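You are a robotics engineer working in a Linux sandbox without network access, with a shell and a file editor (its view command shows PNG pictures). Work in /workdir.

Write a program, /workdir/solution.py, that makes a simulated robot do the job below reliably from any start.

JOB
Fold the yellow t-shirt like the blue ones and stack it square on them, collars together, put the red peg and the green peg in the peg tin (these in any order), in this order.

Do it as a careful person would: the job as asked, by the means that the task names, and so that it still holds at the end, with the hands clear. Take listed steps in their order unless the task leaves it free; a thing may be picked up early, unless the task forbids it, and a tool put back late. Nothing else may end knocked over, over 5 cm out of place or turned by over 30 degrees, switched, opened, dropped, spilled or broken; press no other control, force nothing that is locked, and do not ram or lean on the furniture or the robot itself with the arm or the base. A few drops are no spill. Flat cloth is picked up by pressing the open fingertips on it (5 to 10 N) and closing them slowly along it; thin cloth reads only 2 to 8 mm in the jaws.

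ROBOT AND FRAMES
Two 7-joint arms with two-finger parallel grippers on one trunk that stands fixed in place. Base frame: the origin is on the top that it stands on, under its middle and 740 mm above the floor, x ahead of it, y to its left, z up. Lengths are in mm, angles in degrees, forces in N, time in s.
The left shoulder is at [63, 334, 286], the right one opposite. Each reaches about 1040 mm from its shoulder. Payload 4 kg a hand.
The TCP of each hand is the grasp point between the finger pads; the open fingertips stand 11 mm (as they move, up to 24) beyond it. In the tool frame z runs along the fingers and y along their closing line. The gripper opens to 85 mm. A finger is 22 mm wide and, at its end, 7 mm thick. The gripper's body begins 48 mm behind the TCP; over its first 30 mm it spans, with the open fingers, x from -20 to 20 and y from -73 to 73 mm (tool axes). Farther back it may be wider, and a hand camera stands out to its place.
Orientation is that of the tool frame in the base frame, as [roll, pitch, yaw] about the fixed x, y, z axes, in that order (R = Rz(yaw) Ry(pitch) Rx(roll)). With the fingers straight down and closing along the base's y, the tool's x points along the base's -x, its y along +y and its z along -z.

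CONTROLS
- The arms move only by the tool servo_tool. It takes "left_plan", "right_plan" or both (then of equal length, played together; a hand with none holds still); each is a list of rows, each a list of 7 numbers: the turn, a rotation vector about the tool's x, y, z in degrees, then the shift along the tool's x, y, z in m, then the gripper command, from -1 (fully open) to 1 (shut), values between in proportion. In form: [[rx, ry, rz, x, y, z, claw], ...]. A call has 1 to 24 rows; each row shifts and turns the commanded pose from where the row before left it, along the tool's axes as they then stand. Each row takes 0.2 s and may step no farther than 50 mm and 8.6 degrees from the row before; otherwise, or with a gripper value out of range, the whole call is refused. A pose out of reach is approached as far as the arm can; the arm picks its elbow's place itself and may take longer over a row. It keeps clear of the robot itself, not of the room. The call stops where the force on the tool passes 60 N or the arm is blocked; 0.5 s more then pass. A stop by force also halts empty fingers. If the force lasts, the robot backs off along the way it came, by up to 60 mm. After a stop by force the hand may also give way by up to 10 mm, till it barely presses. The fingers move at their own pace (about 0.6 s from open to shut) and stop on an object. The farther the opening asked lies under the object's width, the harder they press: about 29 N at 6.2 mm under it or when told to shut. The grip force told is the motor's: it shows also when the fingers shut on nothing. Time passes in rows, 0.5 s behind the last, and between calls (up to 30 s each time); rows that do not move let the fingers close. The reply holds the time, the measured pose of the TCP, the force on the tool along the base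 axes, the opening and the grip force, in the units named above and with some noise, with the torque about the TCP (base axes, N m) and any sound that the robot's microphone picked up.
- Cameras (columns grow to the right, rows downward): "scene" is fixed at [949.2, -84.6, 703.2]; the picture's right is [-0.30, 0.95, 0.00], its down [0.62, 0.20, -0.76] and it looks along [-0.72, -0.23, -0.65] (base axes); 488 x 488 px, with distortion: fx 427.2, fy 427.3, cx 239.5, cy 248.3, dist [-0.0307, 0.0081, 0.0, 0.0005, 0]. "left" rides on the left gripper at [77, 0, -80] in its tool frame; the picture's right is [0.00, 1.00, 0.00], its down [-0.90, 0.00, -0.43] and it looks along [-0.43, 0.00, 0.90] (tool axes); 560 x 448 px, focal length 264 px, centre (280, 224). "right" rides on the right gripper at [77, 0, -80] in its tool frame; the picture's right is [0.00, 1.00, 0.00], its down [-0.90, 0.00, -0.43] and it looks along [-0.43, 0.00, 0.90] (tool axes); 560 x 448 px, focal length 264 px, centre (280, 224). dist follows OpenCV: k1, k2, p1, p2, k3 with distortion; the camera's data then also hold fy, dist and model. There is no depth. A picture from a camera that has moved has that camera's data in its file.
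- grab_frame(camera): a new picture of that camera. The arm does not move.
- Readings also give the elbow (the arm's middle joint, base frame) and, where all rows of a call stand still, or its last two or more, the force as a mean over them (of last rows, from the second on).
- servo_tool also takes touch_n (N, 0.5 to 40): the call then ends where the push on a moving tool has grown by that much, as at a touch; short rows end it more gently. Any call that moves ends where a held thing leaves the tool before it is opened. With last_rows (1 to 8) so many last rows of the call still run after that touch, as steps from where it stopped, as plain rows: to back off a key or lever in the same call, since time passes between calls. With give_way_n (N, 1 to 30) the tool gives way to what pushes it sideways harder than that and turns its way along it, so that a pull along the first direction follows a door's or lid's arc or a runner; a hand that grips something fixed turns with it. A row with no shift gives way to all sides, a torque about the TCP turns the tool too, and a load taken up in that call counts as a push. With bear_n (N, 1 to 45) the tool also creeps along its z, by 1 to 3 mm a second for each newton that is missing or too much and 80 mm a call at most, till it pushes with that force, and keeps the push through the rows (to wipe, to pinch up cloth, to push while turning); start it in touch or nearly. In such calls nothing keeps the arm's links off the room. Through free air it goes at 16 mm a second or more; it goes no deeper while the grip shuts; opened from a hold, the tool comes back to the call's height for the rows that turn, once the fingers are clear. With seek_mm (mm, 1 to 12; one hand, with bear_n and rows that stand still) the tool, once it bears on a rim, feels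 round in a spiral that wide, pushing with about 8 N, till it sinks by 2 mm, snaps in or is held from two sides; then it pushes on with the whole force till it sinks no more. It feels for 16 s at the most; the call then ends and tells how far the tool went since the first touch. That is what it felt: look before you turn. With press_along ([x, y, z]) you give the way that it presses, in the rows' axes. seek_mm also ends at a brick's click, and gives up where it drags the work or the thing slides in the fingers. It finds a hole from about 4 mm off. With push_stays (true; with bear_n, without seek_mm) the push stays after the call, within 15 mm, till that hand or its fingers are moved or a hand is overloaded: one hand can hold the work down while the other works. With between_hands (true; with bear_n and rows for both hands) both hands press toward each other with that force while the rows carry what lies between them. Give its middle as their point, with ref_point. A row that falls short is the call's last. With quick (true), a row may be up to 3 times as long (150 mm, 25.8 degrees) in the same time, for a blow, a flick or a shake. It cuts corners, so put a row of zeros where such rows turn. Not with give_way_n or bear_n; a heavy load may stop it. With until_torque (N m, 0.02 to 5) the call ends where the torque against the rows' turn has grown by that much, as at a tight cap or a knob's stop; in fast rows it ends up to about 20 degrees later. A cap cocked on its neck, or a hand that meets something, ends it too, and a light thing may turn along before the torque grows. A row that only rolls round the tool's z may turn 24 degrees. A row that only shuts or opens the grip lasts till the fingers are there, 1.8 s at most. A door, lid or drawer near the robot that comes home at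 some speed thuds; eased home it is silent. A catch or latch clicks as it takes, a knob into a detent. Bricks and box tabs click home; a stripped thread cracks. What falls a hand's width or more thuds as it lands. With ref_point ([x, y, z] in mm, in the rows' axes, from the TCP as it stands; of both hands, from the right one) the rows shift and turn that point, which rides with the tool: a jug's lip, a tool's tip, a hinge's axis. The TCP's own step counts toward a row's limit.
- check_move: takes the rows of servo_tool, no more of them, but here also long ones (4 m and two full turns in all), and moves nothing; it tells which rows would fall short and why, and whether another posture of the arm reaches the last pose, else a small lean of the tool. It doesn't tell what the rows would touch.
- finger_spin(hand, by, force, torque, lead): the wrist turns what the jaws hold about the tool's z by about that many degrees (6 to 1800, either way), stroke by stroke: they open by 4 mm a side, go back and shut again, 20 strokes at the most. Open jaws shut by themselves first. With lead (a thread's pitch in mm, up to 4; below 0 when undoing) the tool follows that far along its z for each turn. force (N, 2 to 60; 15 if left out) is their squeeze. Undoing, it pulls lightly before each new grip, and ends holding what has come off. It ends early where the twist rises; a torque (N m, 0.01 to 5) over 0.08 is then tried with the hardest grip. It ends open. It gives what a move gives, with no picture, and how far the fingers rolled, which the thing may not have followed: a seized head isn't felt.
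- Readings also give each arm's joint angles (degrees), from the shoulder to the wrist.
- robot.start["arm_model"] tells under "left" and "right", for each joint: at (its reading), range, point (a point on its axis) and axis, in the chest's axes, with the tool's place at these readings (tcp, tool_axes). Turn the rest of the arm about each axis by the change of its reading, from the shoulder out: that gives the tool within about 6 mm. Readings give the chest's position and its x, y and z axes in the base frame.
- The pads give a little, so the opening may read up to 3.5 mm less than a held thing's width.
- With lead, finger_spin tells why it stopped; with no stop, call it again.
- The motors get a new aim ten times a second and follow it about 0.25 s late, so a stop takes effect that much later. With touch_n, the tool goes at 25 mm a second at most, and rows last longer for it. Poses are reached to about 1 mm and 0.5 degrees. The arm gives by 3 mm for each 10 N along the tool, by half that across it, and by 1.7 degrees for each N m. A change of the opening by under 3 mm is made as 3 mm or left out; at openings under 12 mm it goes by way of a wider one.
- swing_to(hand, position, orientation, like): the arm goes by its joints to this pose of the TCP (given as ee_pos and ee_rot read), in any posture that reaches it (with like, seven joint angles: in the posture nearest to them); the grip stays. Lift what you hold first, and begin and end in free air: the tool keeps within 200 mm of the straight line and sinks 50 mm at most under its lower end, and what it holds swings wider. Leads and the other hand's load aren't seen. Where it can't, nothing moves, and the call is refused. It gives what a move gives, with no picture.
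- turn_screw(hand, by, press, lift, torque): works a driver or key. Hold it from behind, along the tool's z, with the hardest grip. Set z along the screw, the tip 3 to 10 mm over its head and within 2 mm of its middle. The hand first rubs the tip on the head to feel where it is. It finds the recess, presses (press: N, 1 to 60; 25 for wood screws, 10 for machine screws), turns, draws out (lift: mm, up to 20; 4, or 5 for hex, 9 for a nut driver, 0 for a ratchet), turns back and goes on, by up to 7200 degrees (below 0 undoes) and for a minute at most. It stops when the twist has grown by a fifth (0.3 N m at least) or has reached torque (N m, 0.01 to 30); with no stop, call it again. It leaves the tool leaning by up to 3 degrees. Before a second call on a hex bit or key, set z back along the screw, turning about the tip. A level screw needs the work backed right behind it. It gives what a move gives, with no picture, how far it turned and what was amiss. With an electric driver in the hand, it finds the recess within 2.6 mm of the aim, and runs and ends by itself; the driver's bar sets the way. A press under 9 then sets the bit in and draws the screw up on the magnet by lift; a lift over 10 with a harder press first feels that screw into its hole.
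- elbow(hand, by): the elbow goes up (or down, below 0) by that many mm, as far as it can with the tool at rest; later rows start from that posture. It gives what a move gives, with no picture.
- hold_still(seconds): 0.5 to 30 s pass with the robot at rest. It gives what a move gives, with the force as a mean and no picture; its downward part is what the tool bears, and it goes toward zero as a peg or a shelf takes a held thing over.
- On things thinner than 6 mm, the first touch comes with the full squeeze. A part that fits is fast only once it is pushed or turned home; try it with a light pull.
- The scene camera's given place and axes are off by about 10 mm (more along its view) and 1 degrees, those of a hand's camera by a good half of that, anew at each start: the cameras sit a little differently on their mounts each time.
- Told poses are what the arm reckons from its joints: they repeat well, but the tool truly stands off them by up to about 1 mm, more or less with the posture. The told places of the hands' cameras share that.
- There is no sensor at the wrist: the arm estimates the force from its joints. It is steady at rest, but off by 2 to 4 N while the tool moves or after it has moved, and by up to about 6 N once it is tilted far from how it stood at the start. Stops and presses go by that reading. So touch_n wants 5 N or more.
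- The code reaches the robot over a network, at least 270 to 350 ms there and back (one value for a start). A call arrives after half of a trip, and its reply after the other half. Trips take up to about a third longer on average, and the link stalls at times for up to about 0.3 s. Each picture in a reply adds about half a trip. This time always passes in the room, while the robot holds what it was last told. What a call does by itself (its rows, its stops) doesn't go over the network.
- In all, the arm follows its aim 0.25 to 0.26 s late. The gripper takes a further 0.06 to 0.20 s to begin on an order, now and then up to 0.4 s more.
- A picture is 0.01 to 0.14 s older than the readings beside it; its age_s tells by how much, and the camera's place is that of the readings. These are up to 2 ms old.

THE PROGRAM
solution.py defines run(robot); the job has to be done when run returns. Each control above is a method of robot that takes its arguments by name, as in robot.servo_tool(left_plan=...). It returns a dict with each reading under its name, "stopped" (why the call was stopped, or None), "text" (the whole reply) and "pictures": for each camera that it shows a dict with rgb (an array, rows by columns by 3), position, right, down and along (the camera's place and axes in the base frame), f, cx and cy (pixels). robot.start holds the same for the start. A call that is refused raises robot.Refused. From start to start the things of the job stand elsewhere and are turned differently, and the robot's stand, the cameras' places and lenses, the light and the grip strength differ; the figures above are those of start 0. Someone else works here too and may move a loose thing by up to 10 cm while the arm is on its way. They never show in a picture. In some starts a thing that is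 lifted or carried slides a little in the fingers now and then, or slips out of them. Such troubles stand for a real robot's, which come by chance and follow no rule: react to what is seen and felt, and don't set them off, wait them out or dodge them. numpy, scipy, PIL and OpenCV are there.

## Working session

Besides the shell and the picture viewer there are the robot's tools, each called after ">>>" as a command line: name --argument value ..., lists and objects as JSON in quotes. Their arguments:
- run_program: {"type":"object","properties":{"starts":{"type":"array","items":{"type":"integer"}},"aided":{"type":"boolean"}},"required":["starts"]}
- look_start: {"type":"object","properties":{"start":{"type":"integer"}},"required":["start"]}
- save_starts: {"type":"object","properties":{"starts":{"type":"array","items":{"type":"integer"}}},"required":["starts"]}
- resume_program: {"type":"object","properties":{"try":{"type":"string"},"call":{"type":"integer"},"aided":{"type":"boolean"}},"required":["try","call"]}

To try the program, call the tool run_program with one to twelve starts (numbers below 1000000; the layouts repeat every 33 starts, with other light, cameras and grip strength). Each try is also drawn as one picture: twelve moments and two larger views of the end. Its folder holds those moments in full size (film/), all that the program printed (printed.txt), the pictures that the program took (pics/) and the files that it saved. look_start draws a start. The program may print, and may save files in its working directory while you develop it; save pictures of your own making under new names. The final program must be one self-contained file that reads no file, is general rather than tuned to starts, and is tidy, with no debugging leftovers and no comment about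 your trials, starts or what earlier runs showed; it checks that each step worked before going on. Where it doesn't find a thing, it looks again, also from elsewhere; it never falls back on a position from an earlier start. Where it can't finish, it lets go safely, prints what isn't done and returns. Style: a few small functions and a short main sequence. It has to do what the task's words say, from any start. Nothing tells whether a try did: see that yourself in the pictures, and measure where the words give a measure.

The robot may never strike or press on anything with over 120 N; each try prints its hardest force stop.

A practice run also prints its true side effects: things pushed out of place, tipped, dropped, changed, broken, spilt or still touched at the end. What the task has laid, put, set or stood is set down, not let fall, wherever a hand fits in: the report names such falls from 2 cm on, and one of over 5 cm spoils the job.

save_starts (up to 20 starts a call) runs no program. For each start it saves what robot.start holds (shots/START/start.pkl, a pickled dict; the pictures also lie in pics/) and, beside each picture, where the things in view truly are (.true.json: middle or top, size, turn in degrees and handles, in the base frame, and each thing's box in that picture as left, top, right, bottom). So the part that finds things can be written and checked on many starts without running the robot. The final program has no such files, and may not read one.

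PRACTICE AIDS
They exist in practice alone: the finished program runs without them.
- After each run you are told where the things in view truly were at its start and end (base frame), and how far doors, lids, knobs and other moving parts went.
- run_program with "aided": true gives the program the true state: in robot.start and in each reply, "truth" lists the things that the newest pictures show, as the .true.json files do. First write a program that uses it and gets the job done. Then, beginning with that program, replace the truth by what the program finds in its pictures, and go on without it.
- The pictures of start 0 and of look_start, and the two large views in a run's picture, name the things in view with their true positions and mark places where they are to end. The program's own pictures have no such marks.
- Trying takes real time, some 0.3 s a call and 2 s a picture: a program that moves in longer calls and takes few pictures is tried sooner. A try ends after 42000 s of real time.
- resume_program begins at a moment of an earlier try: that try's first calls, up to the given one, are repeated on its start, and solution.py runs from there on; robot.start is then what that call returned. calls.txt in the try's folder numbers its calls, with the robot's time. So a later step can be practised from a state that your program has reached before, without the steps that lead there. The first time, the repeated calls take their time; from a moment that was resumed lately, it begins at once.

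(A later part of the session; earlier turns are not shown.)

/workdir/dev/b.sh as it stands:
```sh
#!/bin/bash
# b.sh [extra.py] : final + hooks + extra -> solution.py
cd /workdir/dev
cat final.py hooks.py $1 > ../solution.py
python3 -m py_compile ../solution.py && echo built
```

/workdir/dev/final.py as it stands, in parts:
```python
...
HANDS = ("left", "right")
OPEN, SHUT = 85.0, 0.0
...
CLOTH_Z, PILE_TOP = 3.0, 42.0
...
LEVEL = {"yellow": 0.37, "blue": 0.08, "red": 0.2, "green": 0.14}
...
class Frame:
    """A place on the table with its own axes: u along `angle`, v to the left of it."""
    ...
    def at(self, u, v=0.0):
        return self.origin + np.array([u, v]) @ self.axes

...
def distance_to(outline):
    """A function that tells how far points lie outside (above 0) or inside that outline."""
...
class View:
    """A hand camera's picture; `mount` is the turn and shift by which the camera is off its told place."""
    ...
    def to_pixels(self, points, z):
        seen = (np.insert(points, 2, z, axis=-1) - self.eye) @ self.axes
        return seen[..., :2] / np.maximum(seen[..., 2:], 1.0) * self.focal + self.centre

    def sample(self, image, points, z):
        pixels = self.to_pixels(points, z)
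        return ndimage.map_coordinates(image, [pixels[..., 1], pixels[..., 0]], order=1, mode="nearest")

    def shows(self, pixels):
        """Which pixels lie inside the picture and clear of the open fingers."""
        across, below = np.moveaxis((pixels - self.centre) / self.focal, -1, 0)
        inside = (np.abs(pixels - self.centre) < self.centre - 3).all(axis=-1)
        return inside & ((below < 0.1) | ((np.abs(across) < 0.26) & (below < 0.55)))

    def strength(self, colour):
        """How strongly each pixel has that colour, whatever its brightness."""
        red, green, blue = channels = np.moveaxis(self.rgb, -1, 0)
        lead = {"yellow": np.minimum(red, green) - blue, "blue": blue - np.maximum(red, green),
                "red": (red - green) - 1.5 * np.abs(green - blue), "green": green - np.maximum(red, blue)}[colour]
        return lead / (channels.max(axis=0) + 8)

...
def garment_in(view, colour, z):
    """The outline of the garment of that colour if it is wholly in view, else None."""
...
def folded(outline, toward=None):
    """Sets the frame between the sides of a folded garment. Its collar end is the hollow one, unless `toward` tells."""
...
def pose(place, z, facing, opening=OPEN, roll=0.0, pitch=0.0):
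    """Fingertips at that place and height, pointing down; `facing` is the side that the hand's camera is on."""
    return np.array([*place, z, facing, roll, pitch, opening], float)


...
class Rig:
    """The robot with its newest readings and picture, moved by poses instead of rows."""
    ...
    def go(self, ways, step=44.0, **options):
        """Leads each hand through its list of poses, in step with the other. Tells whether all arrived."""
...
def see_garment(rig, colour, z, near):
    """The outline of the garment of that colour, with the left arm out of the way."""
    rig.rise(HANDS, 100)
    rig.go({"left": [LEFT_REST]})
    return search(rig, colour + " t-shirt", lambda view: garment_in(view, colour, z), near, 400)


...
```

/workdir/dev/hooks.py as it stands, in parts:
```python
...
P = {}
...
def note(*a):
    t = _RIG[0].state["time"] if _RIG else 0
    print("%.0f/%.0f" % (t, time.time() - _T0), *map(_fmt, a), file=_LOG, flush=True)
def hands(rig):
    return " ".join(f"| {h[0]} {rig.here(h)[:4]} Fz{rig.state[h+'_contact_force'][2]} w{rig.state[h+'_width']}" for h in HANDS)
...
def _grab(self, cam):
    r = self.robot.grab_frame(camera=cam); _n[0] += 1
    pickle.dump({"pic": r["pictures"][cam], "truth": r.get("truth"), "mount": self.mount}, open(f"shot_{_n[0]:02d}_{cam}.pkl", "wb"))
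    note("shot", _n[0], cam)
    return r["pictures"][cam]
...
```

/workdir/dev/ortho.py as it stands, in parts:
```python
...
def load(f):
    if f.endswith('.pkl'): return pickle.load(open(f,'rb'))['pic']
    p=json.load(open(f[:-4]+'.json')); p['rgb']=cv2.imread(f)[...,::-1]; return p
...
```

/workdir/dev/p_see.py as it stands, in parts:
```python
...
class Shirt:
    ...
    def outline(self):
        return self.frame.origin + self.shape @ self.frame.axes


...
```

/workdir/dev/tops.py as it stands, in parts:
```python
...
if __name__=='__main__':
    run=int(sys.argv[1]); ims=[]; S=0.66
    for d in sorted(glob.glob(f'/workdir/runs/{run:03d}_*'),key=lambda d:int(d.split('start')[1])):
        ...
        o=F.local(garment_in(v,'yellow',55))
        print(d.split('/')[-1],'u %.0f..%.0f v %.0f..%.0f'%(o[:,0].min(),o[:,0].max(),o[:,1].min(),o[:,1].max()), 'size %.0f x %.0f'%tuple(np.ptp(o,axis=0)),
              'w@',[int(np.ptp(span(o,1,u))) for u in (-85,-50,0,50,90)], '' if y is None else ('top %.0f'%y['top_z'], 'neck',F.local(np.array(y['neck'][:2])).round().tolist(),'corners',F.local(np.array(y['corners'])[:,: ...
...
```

View /tmp/a.png

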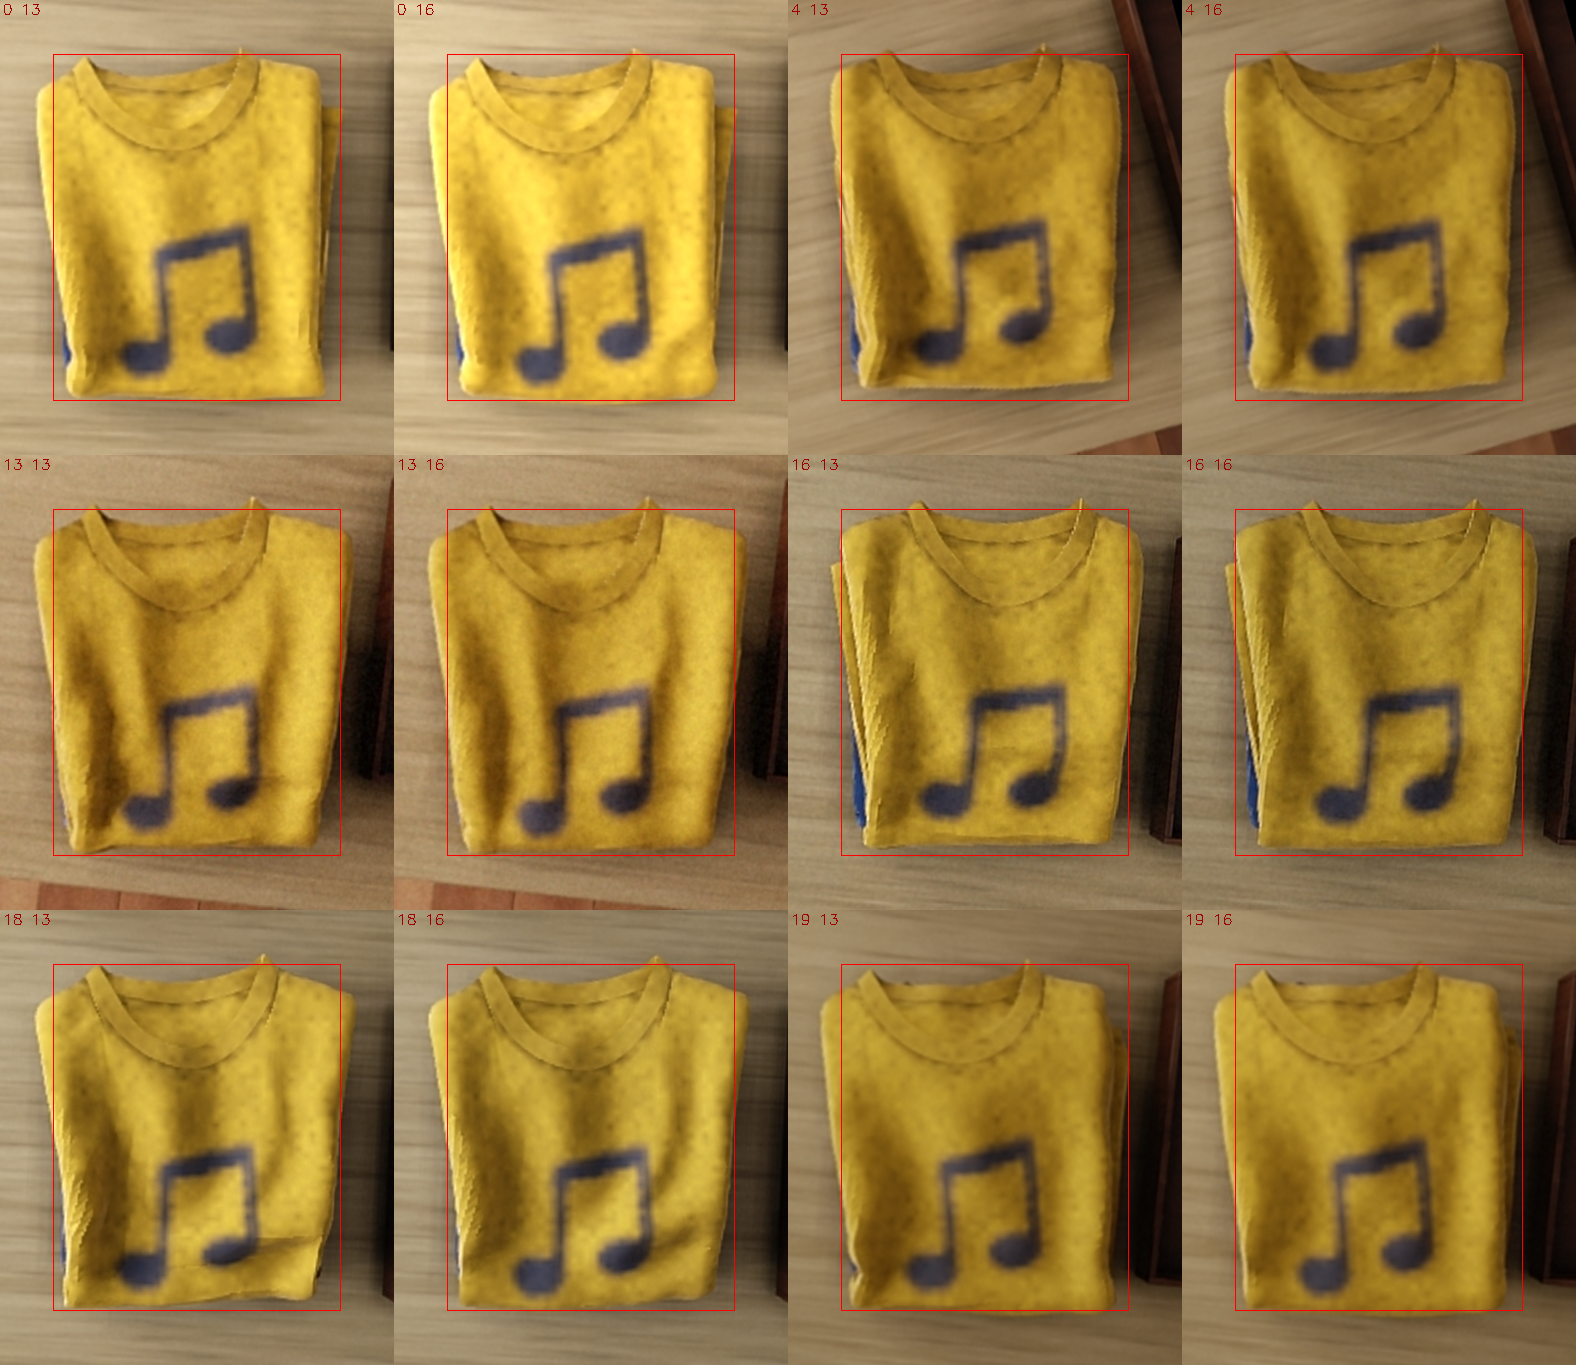

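```bash
cd /workdir && cut -c1-150 runs/014_start13/calls.txt | sed -n 36,66p; grep -E "folded|fit_mount" runs/014_start13/log.txt; python3 -c "
import pickle;print(pickle.load(open('runs/014_start13/shot_11_right.pkl','rb'))['mount'].tolist())"
```

```text
36 97.1 s servo_tool
37 100.4 s servo_tool
38 100.8 s grab_frame
39 102.2 s servo_tool
40 106.7 s servo_tool
41 107.0 s grab_frame
42 108.3 s servo_tool
43 112.0 s servo_tool
44 112.3 s grab_frame
45 116.8 s servo_tool
46 117.2 s grab_frame
47 119.2 s servo_tool
48 121.3 s servo_tool
49 129.0 s servo_tool
50 132.3 s servo_tool
51 135.9 s servo_tool
52 139.8 s servo_tool
53 142.2 s servo_tool
54 145.9 s servo_tool
55 151.5 s servo_tool
56 152.8 s servo_tool
57 153.1 s grab_frame
58 155.4 s servo_tool
59 155.8 s grab_frame
60 157.4 s servo_tool
61 161.1 s servo_tool
62 161.4 s grab_frame
63 163.2 s servo_tool
64 167.9 s servo_tool
65 169.2 s servo_tool
66 171.2 s servo_tool
27/103 fit_mount ([-0.7  0.5 -0.3  0.1 -1.1 -7.8] 0.83)
107/2147 folded G(F(294.0,238.3,6.8) 220x181)
112/2161 folded G(F(91.4,-80.2,5.1) 438x172)
153/3353 folded G(F(281.8,237.2,7.0) 231x190)
185/3683 folded G(F(281.6,237.2,7.0) 233x192)
[-0.7401882697722915, 0.46799136377158024, -0.26290215047069143, 0.0942251439307229, -1.099098260925375, -7.808714499525041]
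```

```bash
cd /workdir && cat > dev/r1.py <<'E'


def run(robot):
    rig = Rig(robot)
    rig.mount = np.array([-0.74, 0.468, -0.263, 0.094, -1.099, -7.809])
    rig.opening = dict.fromkeys(HANDS, SHUT)
    strip = Frame(np.array([91.4, -80.2]), 5.1); pile = Frame(np.array([294.0, 238.3]), 6.8)
    target = Frame(pile.at(110), pile.angle); top = PILE_TOP
    opening = 50; length = fold = 228.0; hang = length - 25; high, low = PILE_TOP + hang + 15, top + 14
    end = length / 2 - 26; begin = end - hang - 15
    source = Frame(strip.at(fold), strip.angle - 2)
    def way(frame, *stops, pitch=6, v=43, twist=0):
        return {hand: [pose(frame.at(u, v * side), z, frame.angle + (90 + twist) * side, gap,
                            side * leans * np.clip(0.15 * (430 - frame.at(u)[0]), 0, 45), pitch) for u, z, gap, leans in stops]
                for hand, side in zip(HANDS, (1, -1))}
    def pics(tag):
        note(tag, hands(rig))
        for cam in ("scene", "right", "left"): _grab(rig, cam)
    rig.go(way(source, (-40, 130, SHUT, False)), step=25); pics("half")
    rig.go(way(source, (-60, hang - 10, SHUT, False)), step=25); pics("tips")
    rig.go(way(source, (-60, high, SHUT, False)), step=25); pics("hang")
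    rig.go(way(source, (-60, high, SHUT, False), pitch=18), step=25); pics("pitch18")
    rig.go(way(source, (-60, high, SHUT, False), pitch=-6), step=25); pics("pitch-6")
    rig.go(way(source, (-60, high, SHUT, False), twist=18), step=25); pics("twist18")
    rig.go(way(source, (-60, high, SHUT, False), twist=-18), step=25); pics("twist-18")
    rig.go(way(source, (-60, high, SHUT, False), v=35), step=25); pics("v35")
E
dev/b.sh r1.py
```

```text
built
```

>>> resume_program --try "014_start13" --call 49 --aided true

```text
start 13: the program ran to its end; ended at 156 s after 32 calls; force stops 0; side effects: child tee is still touched; picture: runs/015_start13/film.png
truly, at the start (base frame, mm): yellow t-shirt middle [289.0, -125.0, 2.0], its own corners (two of the hem, then the upper outer ends) [[532.0, -275.0, 2.0], [508.0, 57.0, 2.0], [157.0, 118.0, 3.0], [192.0, -385.0, 3.0]], the middle of its top edge [86.0, -140.0, 2.0], 100% lying open; red peg middle [508.0, -496.0, 8.0], turned -128.0 degrees; peg tin top [330.0, -475.0, 4.0], turned 90.0 degrees; green peg middle [490.0, -300.0, 8.0], turned 175.0 degrees; peg tin middle [330.0, -475.0, 20.0], turned 90.0 degrees; folded blue t-shirt middle [402.0, 252.0, 31.0], turned 97.0 degrees; folded blue t-shirt middle [402.0, 245.0, 10.0], turned 94.0 degrees
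truly, at the end (base frame, mm): yellow t-shirt middle [259.0, -65.0, 171.0], its own corners (two of the hem, then the upper outer ends) [[278.0, -111.0, 63.0], [263.0, -14.0, 65.0], [282.0, -85.0, 100.0], [241.0, -33.0, 127.0]], the middle of its top edge [252.0, -79.0, 62.0], 9% lying open; red peg middle [508.0, -496.0, 8.0], turned -128.0 degrees; peg tin top [330.0, -475.0, 4.0], turned 90.0 degrees; green peg middle [490.0, -300.0, 8.0], turned 175.0 degrees; folded blue t-shirt middle [402.0, 252.0, 31.0], turned 97.0 degrees; folded blue t-shirt middle [402.0, 245.0, 10.0], turned 94.0 degrees
```

```bash
cd /workdir; cut -c1-170 runs/015_start13/log.txt | grep -v "shot\|held"; python3 - <<'E'
import pickle,glob,cv2,numpy as np
fs=sorted(glob.glob('/workdir/runs/015_start13/shot*'))
cols=[]
for i in range(0,len(fs),3):
    D=[pickle.load(open(f,'rb')) for f in fs[i:i+3]]
    y=[t for t in D[0]['truth'] if 'yellow' in t['name']][0]; print(i//3,y['own_corners'],y['neck'])
    s=cv2.resize(D[0]['pic']['rgb'][110:370,190:450,::-1],(400,400),interpolation=cv2.INTER_CUBIC)
    r=cv2.resize(D[1]['pic']['rgb'][60:400,110:450,::-1],(400,400),interpolation=cv2.INTER_CUBIC)
    cols.append(np.vstack([s,r]))
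cv2.imwrite('/tmp/a.png',np.vstack([np.hstack(cols[:4]),np.hstack(cols[4:])]))
E
```

```text
131/1430 half | l [275.4 -18.  125.3  93.1] Fz-0.8 w7.6 | r [ 279.9 -105.2  126.5  -86.9] Fz-2.4 w8.0
135/1503 tips | l [255.7 -20.6 192.6  93.1] Fz1.1 w7.6 | r [ 261.3 -106.6  193.1  -86.9] Fz-2.5 w8.0
138/1577 hang | l [255.7 -20.6 260.5  93. ] Fz-0.7 w7.6 | r [ 261.  -105.7  259.7  -87. ] Fz-1.4 w8.0
141/1654 pitch18 | l [257.  -19.9 260.3  93.1] Fz0.2 w7.6 | r [ 261.1 -105.7  260.2  -86.7] Fz-0.9 w8.0
144/1736 GO False None ['oached as far as the arm can: row 3 (row 3: the arm would meet the other arm; short by 1.0 mm and 3.0 degrees)'] {'left': array([-0.3,  3.7,  0.6
144/1736 pitch-6 | l [256.  -16.6 260.6  93.1] Fz0.4 w7.6 | r [ 260.8 -110.4  257.8  -87. ] Fz-3.9 w8.0
147/1816 twist18 | l [256.7 -20.  260.4 111.1] Fz2.8 w7.6 | r [ 261.3 -107.2  259.7 -105.1] Fz-4.8 w7.6
151/1916 twist-18 | l [256.6 -19.7 259.7  75.4] Fz2.2 w7.1 | r [ 261.2 -106.9  259.2  -69.5] Fz-5.0 w7.6
154/2000 v35 | l [256.7 -24.2 260.1  93.1] Fz3.2 w7.1 | r [ 260.9 -101.8  259.2  -86.7] Fz-5.2 w7.6
0 [[404.0, -92.0, 2.0], [397.0, -31.0, 2.0], [266.0, -124.0, 1.0], [231.0, -8.0, 23.0]] [149.0, -77.0, 2.0]
1 [[276.0, -108.0, 2.0], [261.0, -14.0, 2.0], [272.0, -102.0, 44.0], [245.0, -15.0, 70.0]] [219.0, -81.0, 2.0]
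2 [[284.0, -108.0, 66.0], [265.0, -13.0, 68.0], [274.0, -100.0, 110.0], [248.0, -13.0, 137.0]] [228.0, -78.0, 65.0]
3 [[290.0, -94.0, 66.0], [265.0, -37.0, 67.0], [283.0, -85.0, 109.0], [242.0, -25.0, 135.0]] [256.0, -81.0, 67.0]
4 [[272.0, -119.0, 63.0], [262.0, 0.0, 67.0], [278.0, -89.0, 104.0], [247.0, -25.0, 131.0]] [232.0, -76.0, 64.0]
5 [[272.0, -117.0, 63.0], [261.0, -10.0, 65.0], [284.0, -92.0, 103.0], [249.0, -32.0, 129.0]] [251.0, -82.0, 62.0]
6 [[279.0, -115.0, 63.0], [269.0, -14.0, 65.0], [278.0, -90.0, 103.0], [244.0, -30.0, 129.0]] [236.0, -80.0, 63.0]
7 [[278.0, -111.0, 63.0], [263.0, -14.0, 65.0], [282.0, -85.0, 100.0], [240.0, -33.0, 127.0]] [252.0, -79.0, 62.0]
```

View /tmp/a.png

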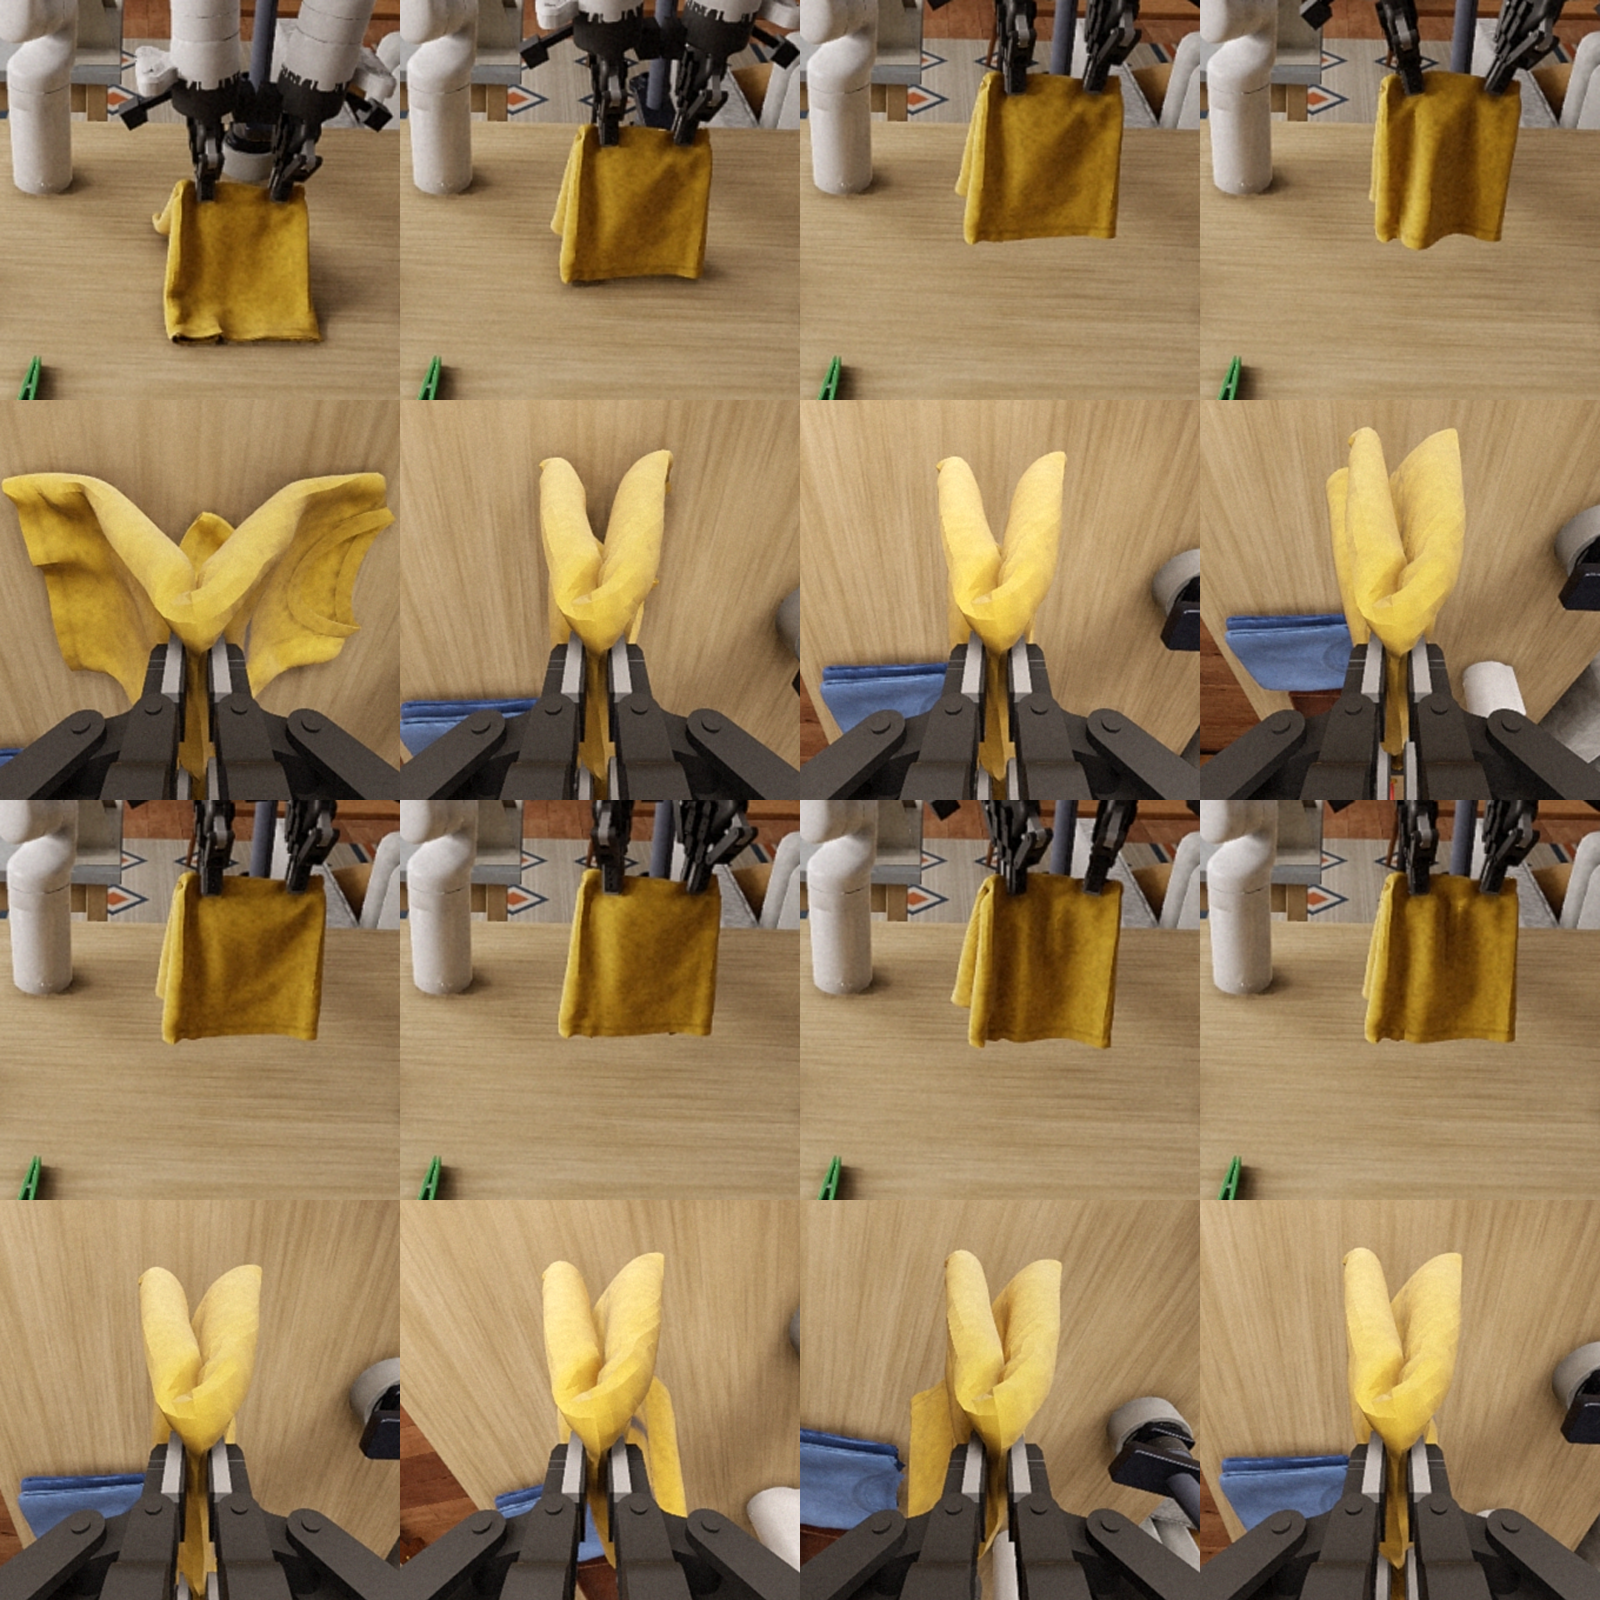

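```bash
cd /workdir && cat > dev/r2t.py <<'E'


def run(robot):
    P.update(@@)
    note(P)
    rig = Rig(robot)
    rig.mount = np.array([-0.74, 0.468, -0.263, 0.094, -1.099, -7.809])
    rig.opening = dict.fromkeys(HANDS, SHUT)
    strip = Frame(np.array([91.4, -80.2]), 5.1); pile = Frame(np.array([294.0, 238.3]), 6.8)
    target = Frame(pile.at(110), pile.angle); top = PILE_TOP
    opening = 50; length = fold = 228.0; hang = length - 25; high, low = PILE_TOP + hang + 15, top + 14
    end = length / 2 - 26; begin = end - hang - P.get("drag", 15)
    source = Frame(strip.at(fold), strip.angle - 2)
    def way(frame, *stops, v=43, twist=0):
        return {hand: [pose(frame.at(u, v * side), z, frame.angle + (90 + twist) * side, gap,
                            side * leans * np.clip(0.15 * (430 - frame.at(u)[0]), 0, 45), pitch) for u, z, gap, leans, pitch in stops]
                for hand, side in zip(HANDS, (1, -1))}
    p0, p1, p2, p3 = P["pitch"]
    rig.go(way(source, (-60, hang - 10, SHUT, False, p0), (-60, high, SHUT, False, p0)), step=25)
    rig.go(way(target, (begin, high, SHUT, True, p1)), step=22)
    rig.go(way(target, (begin, top + hang - 4, SHUT, True, p1), (begin * 0.65 + end * 0.35, (top + hang - 4) * 0.65 + low * 0.35, SHUT, True, p2), (end, low, SHUT, True, p3), twist=P.get("twist", 0)), step=22)
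    rig.go(way(target, *[s + (p3,) for s in ((end + 4, low, 20, True), (end + 8, low, 36, True), (end + 8, low, 36, True),
               (end + 18, low + 35, 36, True), (end + 18, low + 80, 36, True))]), step=30)
    shirt = folded(see_garment(rig, "yellow", 51, target.origin), target.angle)
    note("lies_square")
E
cat > dev/rb.sh <<'E'
#!/bin/bash
cd /workdir/dev; sed "s/@@/$2/" $1 > rx.py; ./b.sh rx.py; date
E
chmod +x dev/rb.sh; dev/rb.sh r2t.py "pitch=(12,12,12,4)"
```

```text
built
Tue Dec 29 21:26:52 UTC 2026
```

>>> resume_program --try "014_start13" --call 49 --aided true

```text
start 13: the program ran to its end; ended at 153 s after 8 calls; force stops 0; side effects: none; picture: runs/016_start13/film.png
truly, at the start (base frame, mm): yellow t-shirt middle [289.0, -125.0, 2.0], its own corners (two of the hem, then the upper outer ends) [[532.0, -275.0, 2.0], [508.0, 57.0, 2.0], [157.0, 118.0, 3.0], [192.0, -385.0, 3.0]], the middle of its top edge [86.0, -140.0, 2.0], 100% lying open; red peg middle [508.0, -496.0, 8.0], turned -128.0 degrees; peg tin top [330.0, -475.0, 4.0], turned 90.0 degrees; green peg middle [490.0, -300.0, 8.0], turned 175.0 degrees; peg tin middle [330.0, -475.0, 20.0], turned 90.0 degrees; folded blue t-shirt middle [402.0, 252.0, 31.0], turned 97.0 degrees; folded blue t-shirt middle [402.0, 245.0, 10.0], turned 94.0 degrees
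truly, at the end (base frame, mm): yellow t-shirt middle [409.0, 251.0, 54.0], its own corners (two of the hem, then the upper outer ends) [[315.0, 196.0, 50.0], [303.0, 284.0, 46.0], [359.0, 224.0, 51.0], [364.0, 296.0, 55.0]], the middle of its top edge [301.0, 226.0, 43.0], 27% lying open; red peg middle [508.0, -496.0, 8.0], turned -128.0 degrees; peg tin top [330.0, -475.0, 4.0], turned 90.0 degrees; green peg middle [490.0, -300.0, 8.0], turned 175.0 degrees; folded blue t-shirt middle [402.0, 252.0, 31.0], turned 97.0 degrees; dark tray middle [345.0, 500.0, 13.0], turned 90.0 degrees; folded blue t-shirt middle [402.0, 245.0, 10.0], turned 94.0 degrees
```

```bash
cd /workdir && dev/rb.sh r2t.py "pitch=(18,18,12,0)"
```

```text
built
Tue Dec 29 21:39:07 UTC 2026
```

>>> resume_program --try "014_start13" --call 49 --aided true

```text
start 13: the program ran to its end; ended at 157 s after 10 calls; force stops 0; side effects: none; picture: runs/017_start13/film.png
truly, at the start (base frame, mm): yellow t-shirt middle [289.0, -125.0, 2.0], its own corners (two of the hem, then the upper outer ends) [[532.0, -275.0, 2.0], [508.0, 57.0, 2.0], [157.0, 118.0, 3.0], [192.0, -385.0, 3.0]], the middle of its top edge [86.0, -140.0, 2.0], 100% lying open; red peg middle [508.0, -496.0, 8.0], turned -128.0 degrees; peg tin top [330.0, -475.0, 4.0], turned 90.0 degrees; green peg middle [490.0, -300.0, 8.0], turned 175.0 degrees; peg tin middle [330.0, -475.0, 20.0], turned 90.0 degrees; folded blue t-shirt middle [402.0, 252.0, 31.0], turned 97.0 degrees; folded blue t-shirt middle [402.0, 245.0, 10.0], turned 94.0 degrees
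truly, at the end (base frame, mm): yellow t-shirt middle [398.0, 249.0, 55.0], its own corners (two of the hem, then the upper outer ends) [[305.0, 204.0, 53.0], [298.0, 279.0, 47.0], [344.0, 237.0, 46.0], [350.0, 295.0, 55.0]], the middle of its top edge [289.0, 218.0, 43.0], 28% lying open; red peg middle [508.0, -496.0, 8.0], turned -128.0 degrees; peg tin top [330.0, -475.0, 4.0], turned 90.0 degrees; green peg middle [490.0, -300.0, 8.0], turned 175.0 degrees; folded blue t-shirt middle [402.0, 252.0, 31.0], turned 97.0 degrees; dark tray middle [345.0, 500.0, 13.0], turned 90.0 degrees; folded blue t-shirt middle [402.0, 245.0, 10.0], turned 94.0 degrees
```

```bash
cd /workdir; sed -i 's/^    for d in sorted(glob.glob(f.\/workdir\/runs\/{run:03d}_\*.),key=lambda d:int(d.split(.start.)\[1\])):/    for d in [d for r in runs for d in sorted(glob.glob(f"\/workdir\/runs\/{r:03d}_*"),key=lambda d:int(d.split("start")[1]))]:/; s/run=int(sys.argv\[1\]); ims=\[\]; S=0.66/runs=list(map(int,sys.argv[1].split(","))); ims=[]; S=0.66/' dev/tops.py; sed -i "s/'size %.0f x %.0f'%tuple(np.ptp(o,axis=0)),/'size %.0f x %.0f'%tuple(np.ptp(o,axis=0)), 'fill %.3f'%(area(cv2.convexHull(o.astype('f4'))[:,0])\/np.prod(cv2.minAreaRect(o.astype('f4'))[1])),/" dev/tops.py; python3 dev/tops.py 16,17
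```

```text
016_start13 u -115..114 v -103..100 size 229 x 203 fill 0.898 w@ [200, 198, 184, 174, 165] ('top 76', 'neck', [-103.0, -13.0], 'corners', [[109, 77], [-94, 96], [-95, -99], [110, -81]])
017_start13 u -127..104 v -105..95 size 230 x 199 fill 0.921 w@ [197, 191, 183, 175, 68] ('top 83', 'neck', [-116.0, -20.0], 'corners', [[93, 83], [-116, 81], [-104, -104], [98, -79]])
```

View /tmp/a.png

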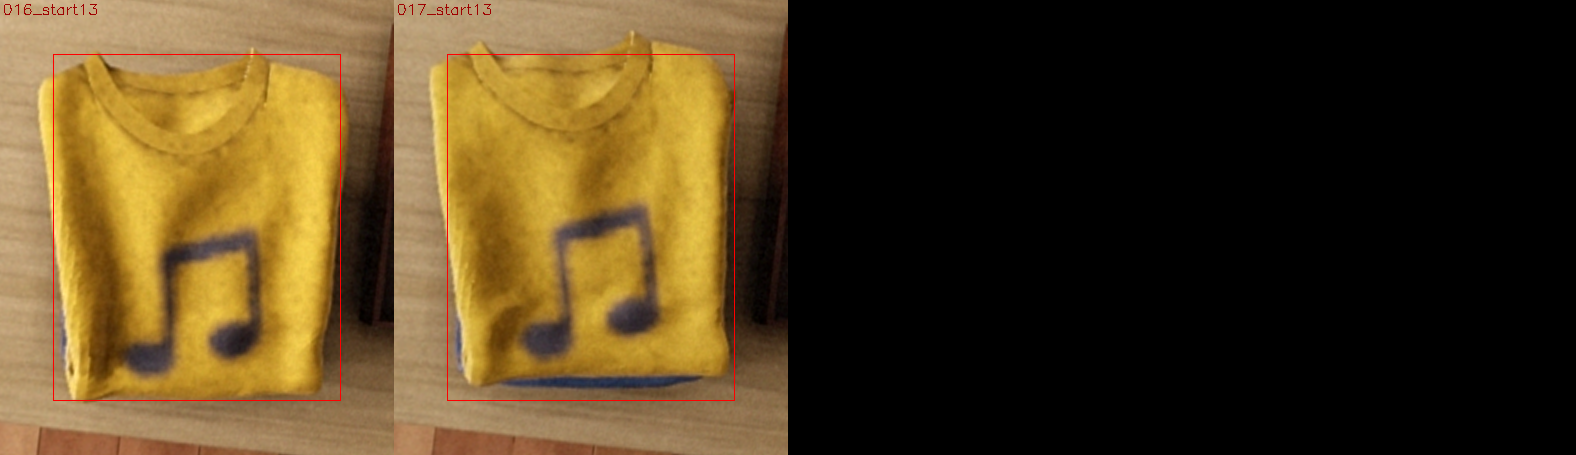

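```bash
cd /workdir && grep GO runs/01[67]_start13/log.txt | cut -c1-330; python3 dev/tops.py 13,14 | cut -c1-100; cat > /tmp/q.py <<'E'
src=open('/workdir/dev/tops.py').read().split("if __name__")[0]; exec(src)
def lies(view, outline, z, T):
    points = np.mgrid[outline[:, 0].min() - 24:outline[:, 0].max() + 24:4, outline[:, 1].min() - 24:outline[:, 1].max() + 24:4]
    points = points.reshape(2, -1).T
    distance = distance_to(outline)(points)
    near = (np.abs(np.abs(distance) - 17) < 4) & view.shows(view.to_pixels(points, z))
    yellow=view.strength("yellow")
    wrong = np.all([(view.sample(yellow, points[near], h) > LEVEL["yellow"]) != (distance[near] < 0) for h in (z,z+T)],axis=0)
    return wrong.sum()/near.sum()
def V(f):
    d=pickle.load(open(f,'rb')); return View(d['pic'],d['mount'])
for s,a,b,z,zz in [(9,16,17,9,6),(17,16,17,9,6),(1,16,17,9,6),(9,13,14,51,48),(17,13,14,51,48),(9,11,12,9,6),(17,11,12,9,6),(9,5,6,3,3),(9,7,8,3,3),(0,5,6,3,3),(0,7,8,3,3)]:
    o=garment_in(V(f'/workdir/runs/014_start{s}/shot_{a:02d}_right.pkl'),'yellow',z); v=V(f'/workdir/runs/014_start{s}/shot_{b:02d}_right.pkl')
    for T in (0,15,25):
        print(s,a,T,['%.2f'%lies(v,o+d,zz,T) for d in np.array([[0,0],[30,0],[-30,0],[0,30],[0,-30],[60,0],[0,60]])])
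E
python3 /tmp/q.py
```

```text
runs/016_start13/log.txt:146/605 GO False None [] {'left': array([-0.9, -8.6,  4.2, -0.7,  1.1, -0.2])}
runs/017_start13/log.txt:140/502 GO False None ['hed as far as the arm can: row 14 (row 14: the arm would meet the other arm; short by 10.0 mm and 1.0 degrees)'] {'left': array([-20.9,   3.7,  18.6,   0.5,   2.3,   2.8]), 'right': array([-13.2,  -3.1,  16.7,   0.4,  -0.8,   3.4])}
runs/017_start13/log.txt:142/544 GO False None ['ached as far as the arm can: row 1 (row 1: the arm would meet the other arm; short by 15.0 mm and 2.0 degrees)', 'ached as far as the arm can: row 1 (row 1: the arm would meet the other arm; short by 12.0 mm and 2.0 degrees)'] {'left': array([-39.2,   1.1, -61.2,   0.6,   2.1,   2
runs/017_start13/log.txt:148/613 GO False None [] {'left': array([ 0.9, -9. ,  4.8, -0.9,  1.2, -0.1])}
013_start0 u -121..110 v -95..101 size 231 x 196 fill 0.930 w@ [189, 193, 189, 183, 170] ('top 77', 
013_start1 u -113..115 v -90..102 size 229 x 192 fill 0.934 w@ [191, 188, 186, 181, 170] ('top 72', 
013_start4 u -121..108 v -101..109 size 229 x 210 fill 0.899 w@ [205, 208, 190, 178, 167] ('top 80',
013_start5 u -120..108 v -107..107 size 229 x 213 fill 0.906 w@ [209, 207, 200, 188, 180] ('top 74',
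013_start9 u -117..113 v -108..91 size 230 x 198 fill 0.926 w@ [188, 193, 189, 176, 168] ('top 77', 
013_start12 u -118..115 v -98..106 size 233 x 204 fill 0.914 w@ [201, 200, 189, 185, 174] ('top 77',
013_start13 u -120..110 v -100..108 size 230 x 208 fill 0.899 w@ [196, 205, 193, 176, 164] ('top 80'
013_start15 u -120..111 v -105..94 size 230 x 199 fill 0.923 w@ [189, 187, 190, 181, 167] ('top 79',
013_start16 u -117..116 v -106..110 size 233 x 216 fill 0.884 w@ [204, 213, 200, 187, 168] ('top 81'
013_start17 u -116..111 v -99..99 size 226 x 197 fill 0.926 w@ [193, 194, 186, 176, 172] ('top 76', 
013_start18 u -118..110 v -101..99 size 228 x 200 fill 0.914 w@ [190, 195, 186, 176, 169] ('top 75',
013_start19 u -119..113 v -101..115 size 232 x 216 fill 0.885 w@ [213, 210, 197, 184, 171] ('top 76'
014_start0 u -115..114 v -104..95 size 230 x 199 fill 0.898 w@ [185, 194, 182, 171, 163] ('top 77', 
014_start1 u -115..114 v -94..92 size 229 x 186 fill 0.926 w@ [184, 185, 173, 166, 160] ('top 76', '
014_start4 u -118..107 v -101..90 size 225 x 191 fill 0.922 w@ [187, 187, 178, 169, 164] ('top 78', 
014_start5 u -115..111 v -106..91 size 227 x 197 fill 0.933 w@ [190, 193, 191, 181, 175] ('top 77', 
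014_start9 u -118..112 v -103..90 size 229 x 193 fill 0.924 w@ [187, 190, 182, 168, 165] ('top 80', 
014_start12 u -113..113 v -93..107 size 226 x 199 fill 0.903 w@ [184, 195, 180, 171, 170] ('top 78',
014_start13 u -120..112 v -106..103 size 232 x 209 fill 0.892 w@ [206, 203, 189, 179, 164] ('top 74'
014_start15 u -117..108 v -102..94 size 225 x 195 fill 0.912 w@ [189, 193, 176, 168, 162] ('top 75',
014_start16 u -120..109 v -100..104 size 229 x 205 fill 0.897 w@ [195, 200, 187, 172, 161] ('top 74'
014_start17 u -112..111 v -102..89 size 223 x 191 fill 0.921 w@ [188, 188, 179, 166, 162] ('top 77',
014_start18 u -119..112 v -104..104 size 231 x 209 fill 0.886 w@ [206, 200, 184, 174, 165] ('top 76'
014_start19 u -115..118 v -107..95 size 233 x 202 fill 0.898 w@ [185, 199, 190, 178, 166] ('top 75',
9 16 0 ['0.18', '0.34', '0.35', '0.30', '0.41', '0.35', '0.43']
9 16 15 ['0.04', '0.19', '0.18', '0.26', '0.36', '0.20', '0.28']
9 16 25 ['0.02', '0.19', '0.13', '0.25', '0.20', '0.19', '0.28']
17 16 0 ['0.21', '0.28', '0.31', '0.30', '0.38', '0.34', '0.58']
17 16 15 ['0.00', '0.11', '0.11', '0.24', '0.36', '0.14', '0.46']
17 16 25 ['0.00', '0.07', '0.07', '0.23', '0.18', '0.14', '0.44']
1 16 0 ['0.14', '0.30', '0.32', '0.28', '0.35', '0.30', '0.46']
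1 16 15 ['0.03', '0.19', '0.20', '0.25', '0.29', '0.26', '0.35']
1 16 25 ['0.01', '0.18', '0.15', '0.24', '0.17', '0.26', '0.34']
9 13 0 ['0.12', '0.32', '0.45', '0.23', '0.36', '0.40', '0.34']
9 13 15 ['0.01', '0.19', '0.28', '0.22', '0.31', '0.24', '0.29']
9 13 25 ['0.00', '0.19', '0.22', '0.22', '0.15', '0.18', '0.29']
17 13 0 ['0.13', '0.29', '0.44', '0.26', '0.35', '0.32', '0.41']
17 13 15 ['0.01', '0.18', '0.25', '0.25', '0.31', '0.22', '0.35']
17 13 25 ['0.00', '0.18', '0.21', '0.25', '0.21', '0.19', '0.35']
9 11 0 ['0.00', '0.03', '0.00', '0.55', '0.58', '0.09', '0.80']
9 11 15 ['0.00', '0.00', '0.00', '0.54', '0.47', '0.01', '0.70']
9 11 25 ['0.00', '0.00', '0.00', '0.54', '0.38', '0.01', '0.65']
17 11 0 ['0.00', '0.03', '0.00', '0.58', '0.57', '0.08', '0.77']
17 11 15 ['0.00', '0.00', '0.00', '0.58', '0.41', '0.01', '0.69']
17 11 25 ['0.00', '0.00', '0.00', '0.56', '0.37', '0.01', '0.70']
9 5 0 ['0.00', '0.40', '0.65', '0.06', '0.07', '0.40', '0.11']
9 5 15 ['0.00', '0.38', '0.63', '0.06', '0.07', '0.39', '0.11']
9 5 25 ['0.00', '0.38', '0.62', '0.06', '0.03', '0.38', '0.11']
9 7 0 ['0.00', '0.39', '0.64', '0.07', '0.07', '0.39', '0.23']
9 7 15 ['0.00', '0.38', '0.61', '0.07', '0.07', '0.39', '0.23']
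9 7 25 ['0.00', '0.38', '0.60', '0.05', '0.07', '0.39', '0.23']
0 5 0 ['0.00', '0.40', '0.67', '0.05', '0.05', '0.40', '0.10']
0 5 15 ['0.00', '0.39', '0.65', '0.05', '0.05', '0.39', '0.10']
0 5 25 ['0.00', '0.37', '0.64', '0.05', '0.04', '0.39', '0.10']
0 7 0 ['0.00', '0.38', '0.60', '0.06', '0.07', '0.39', '0.24']
0 7 15 ['0.00', '0.37', '0.58', '0.06', '0.07', '0.37', '0.24']
0 7 25 ['0.00', '0.36', '0.57', '0.04', '0.07', '0.37', '0.24']
```

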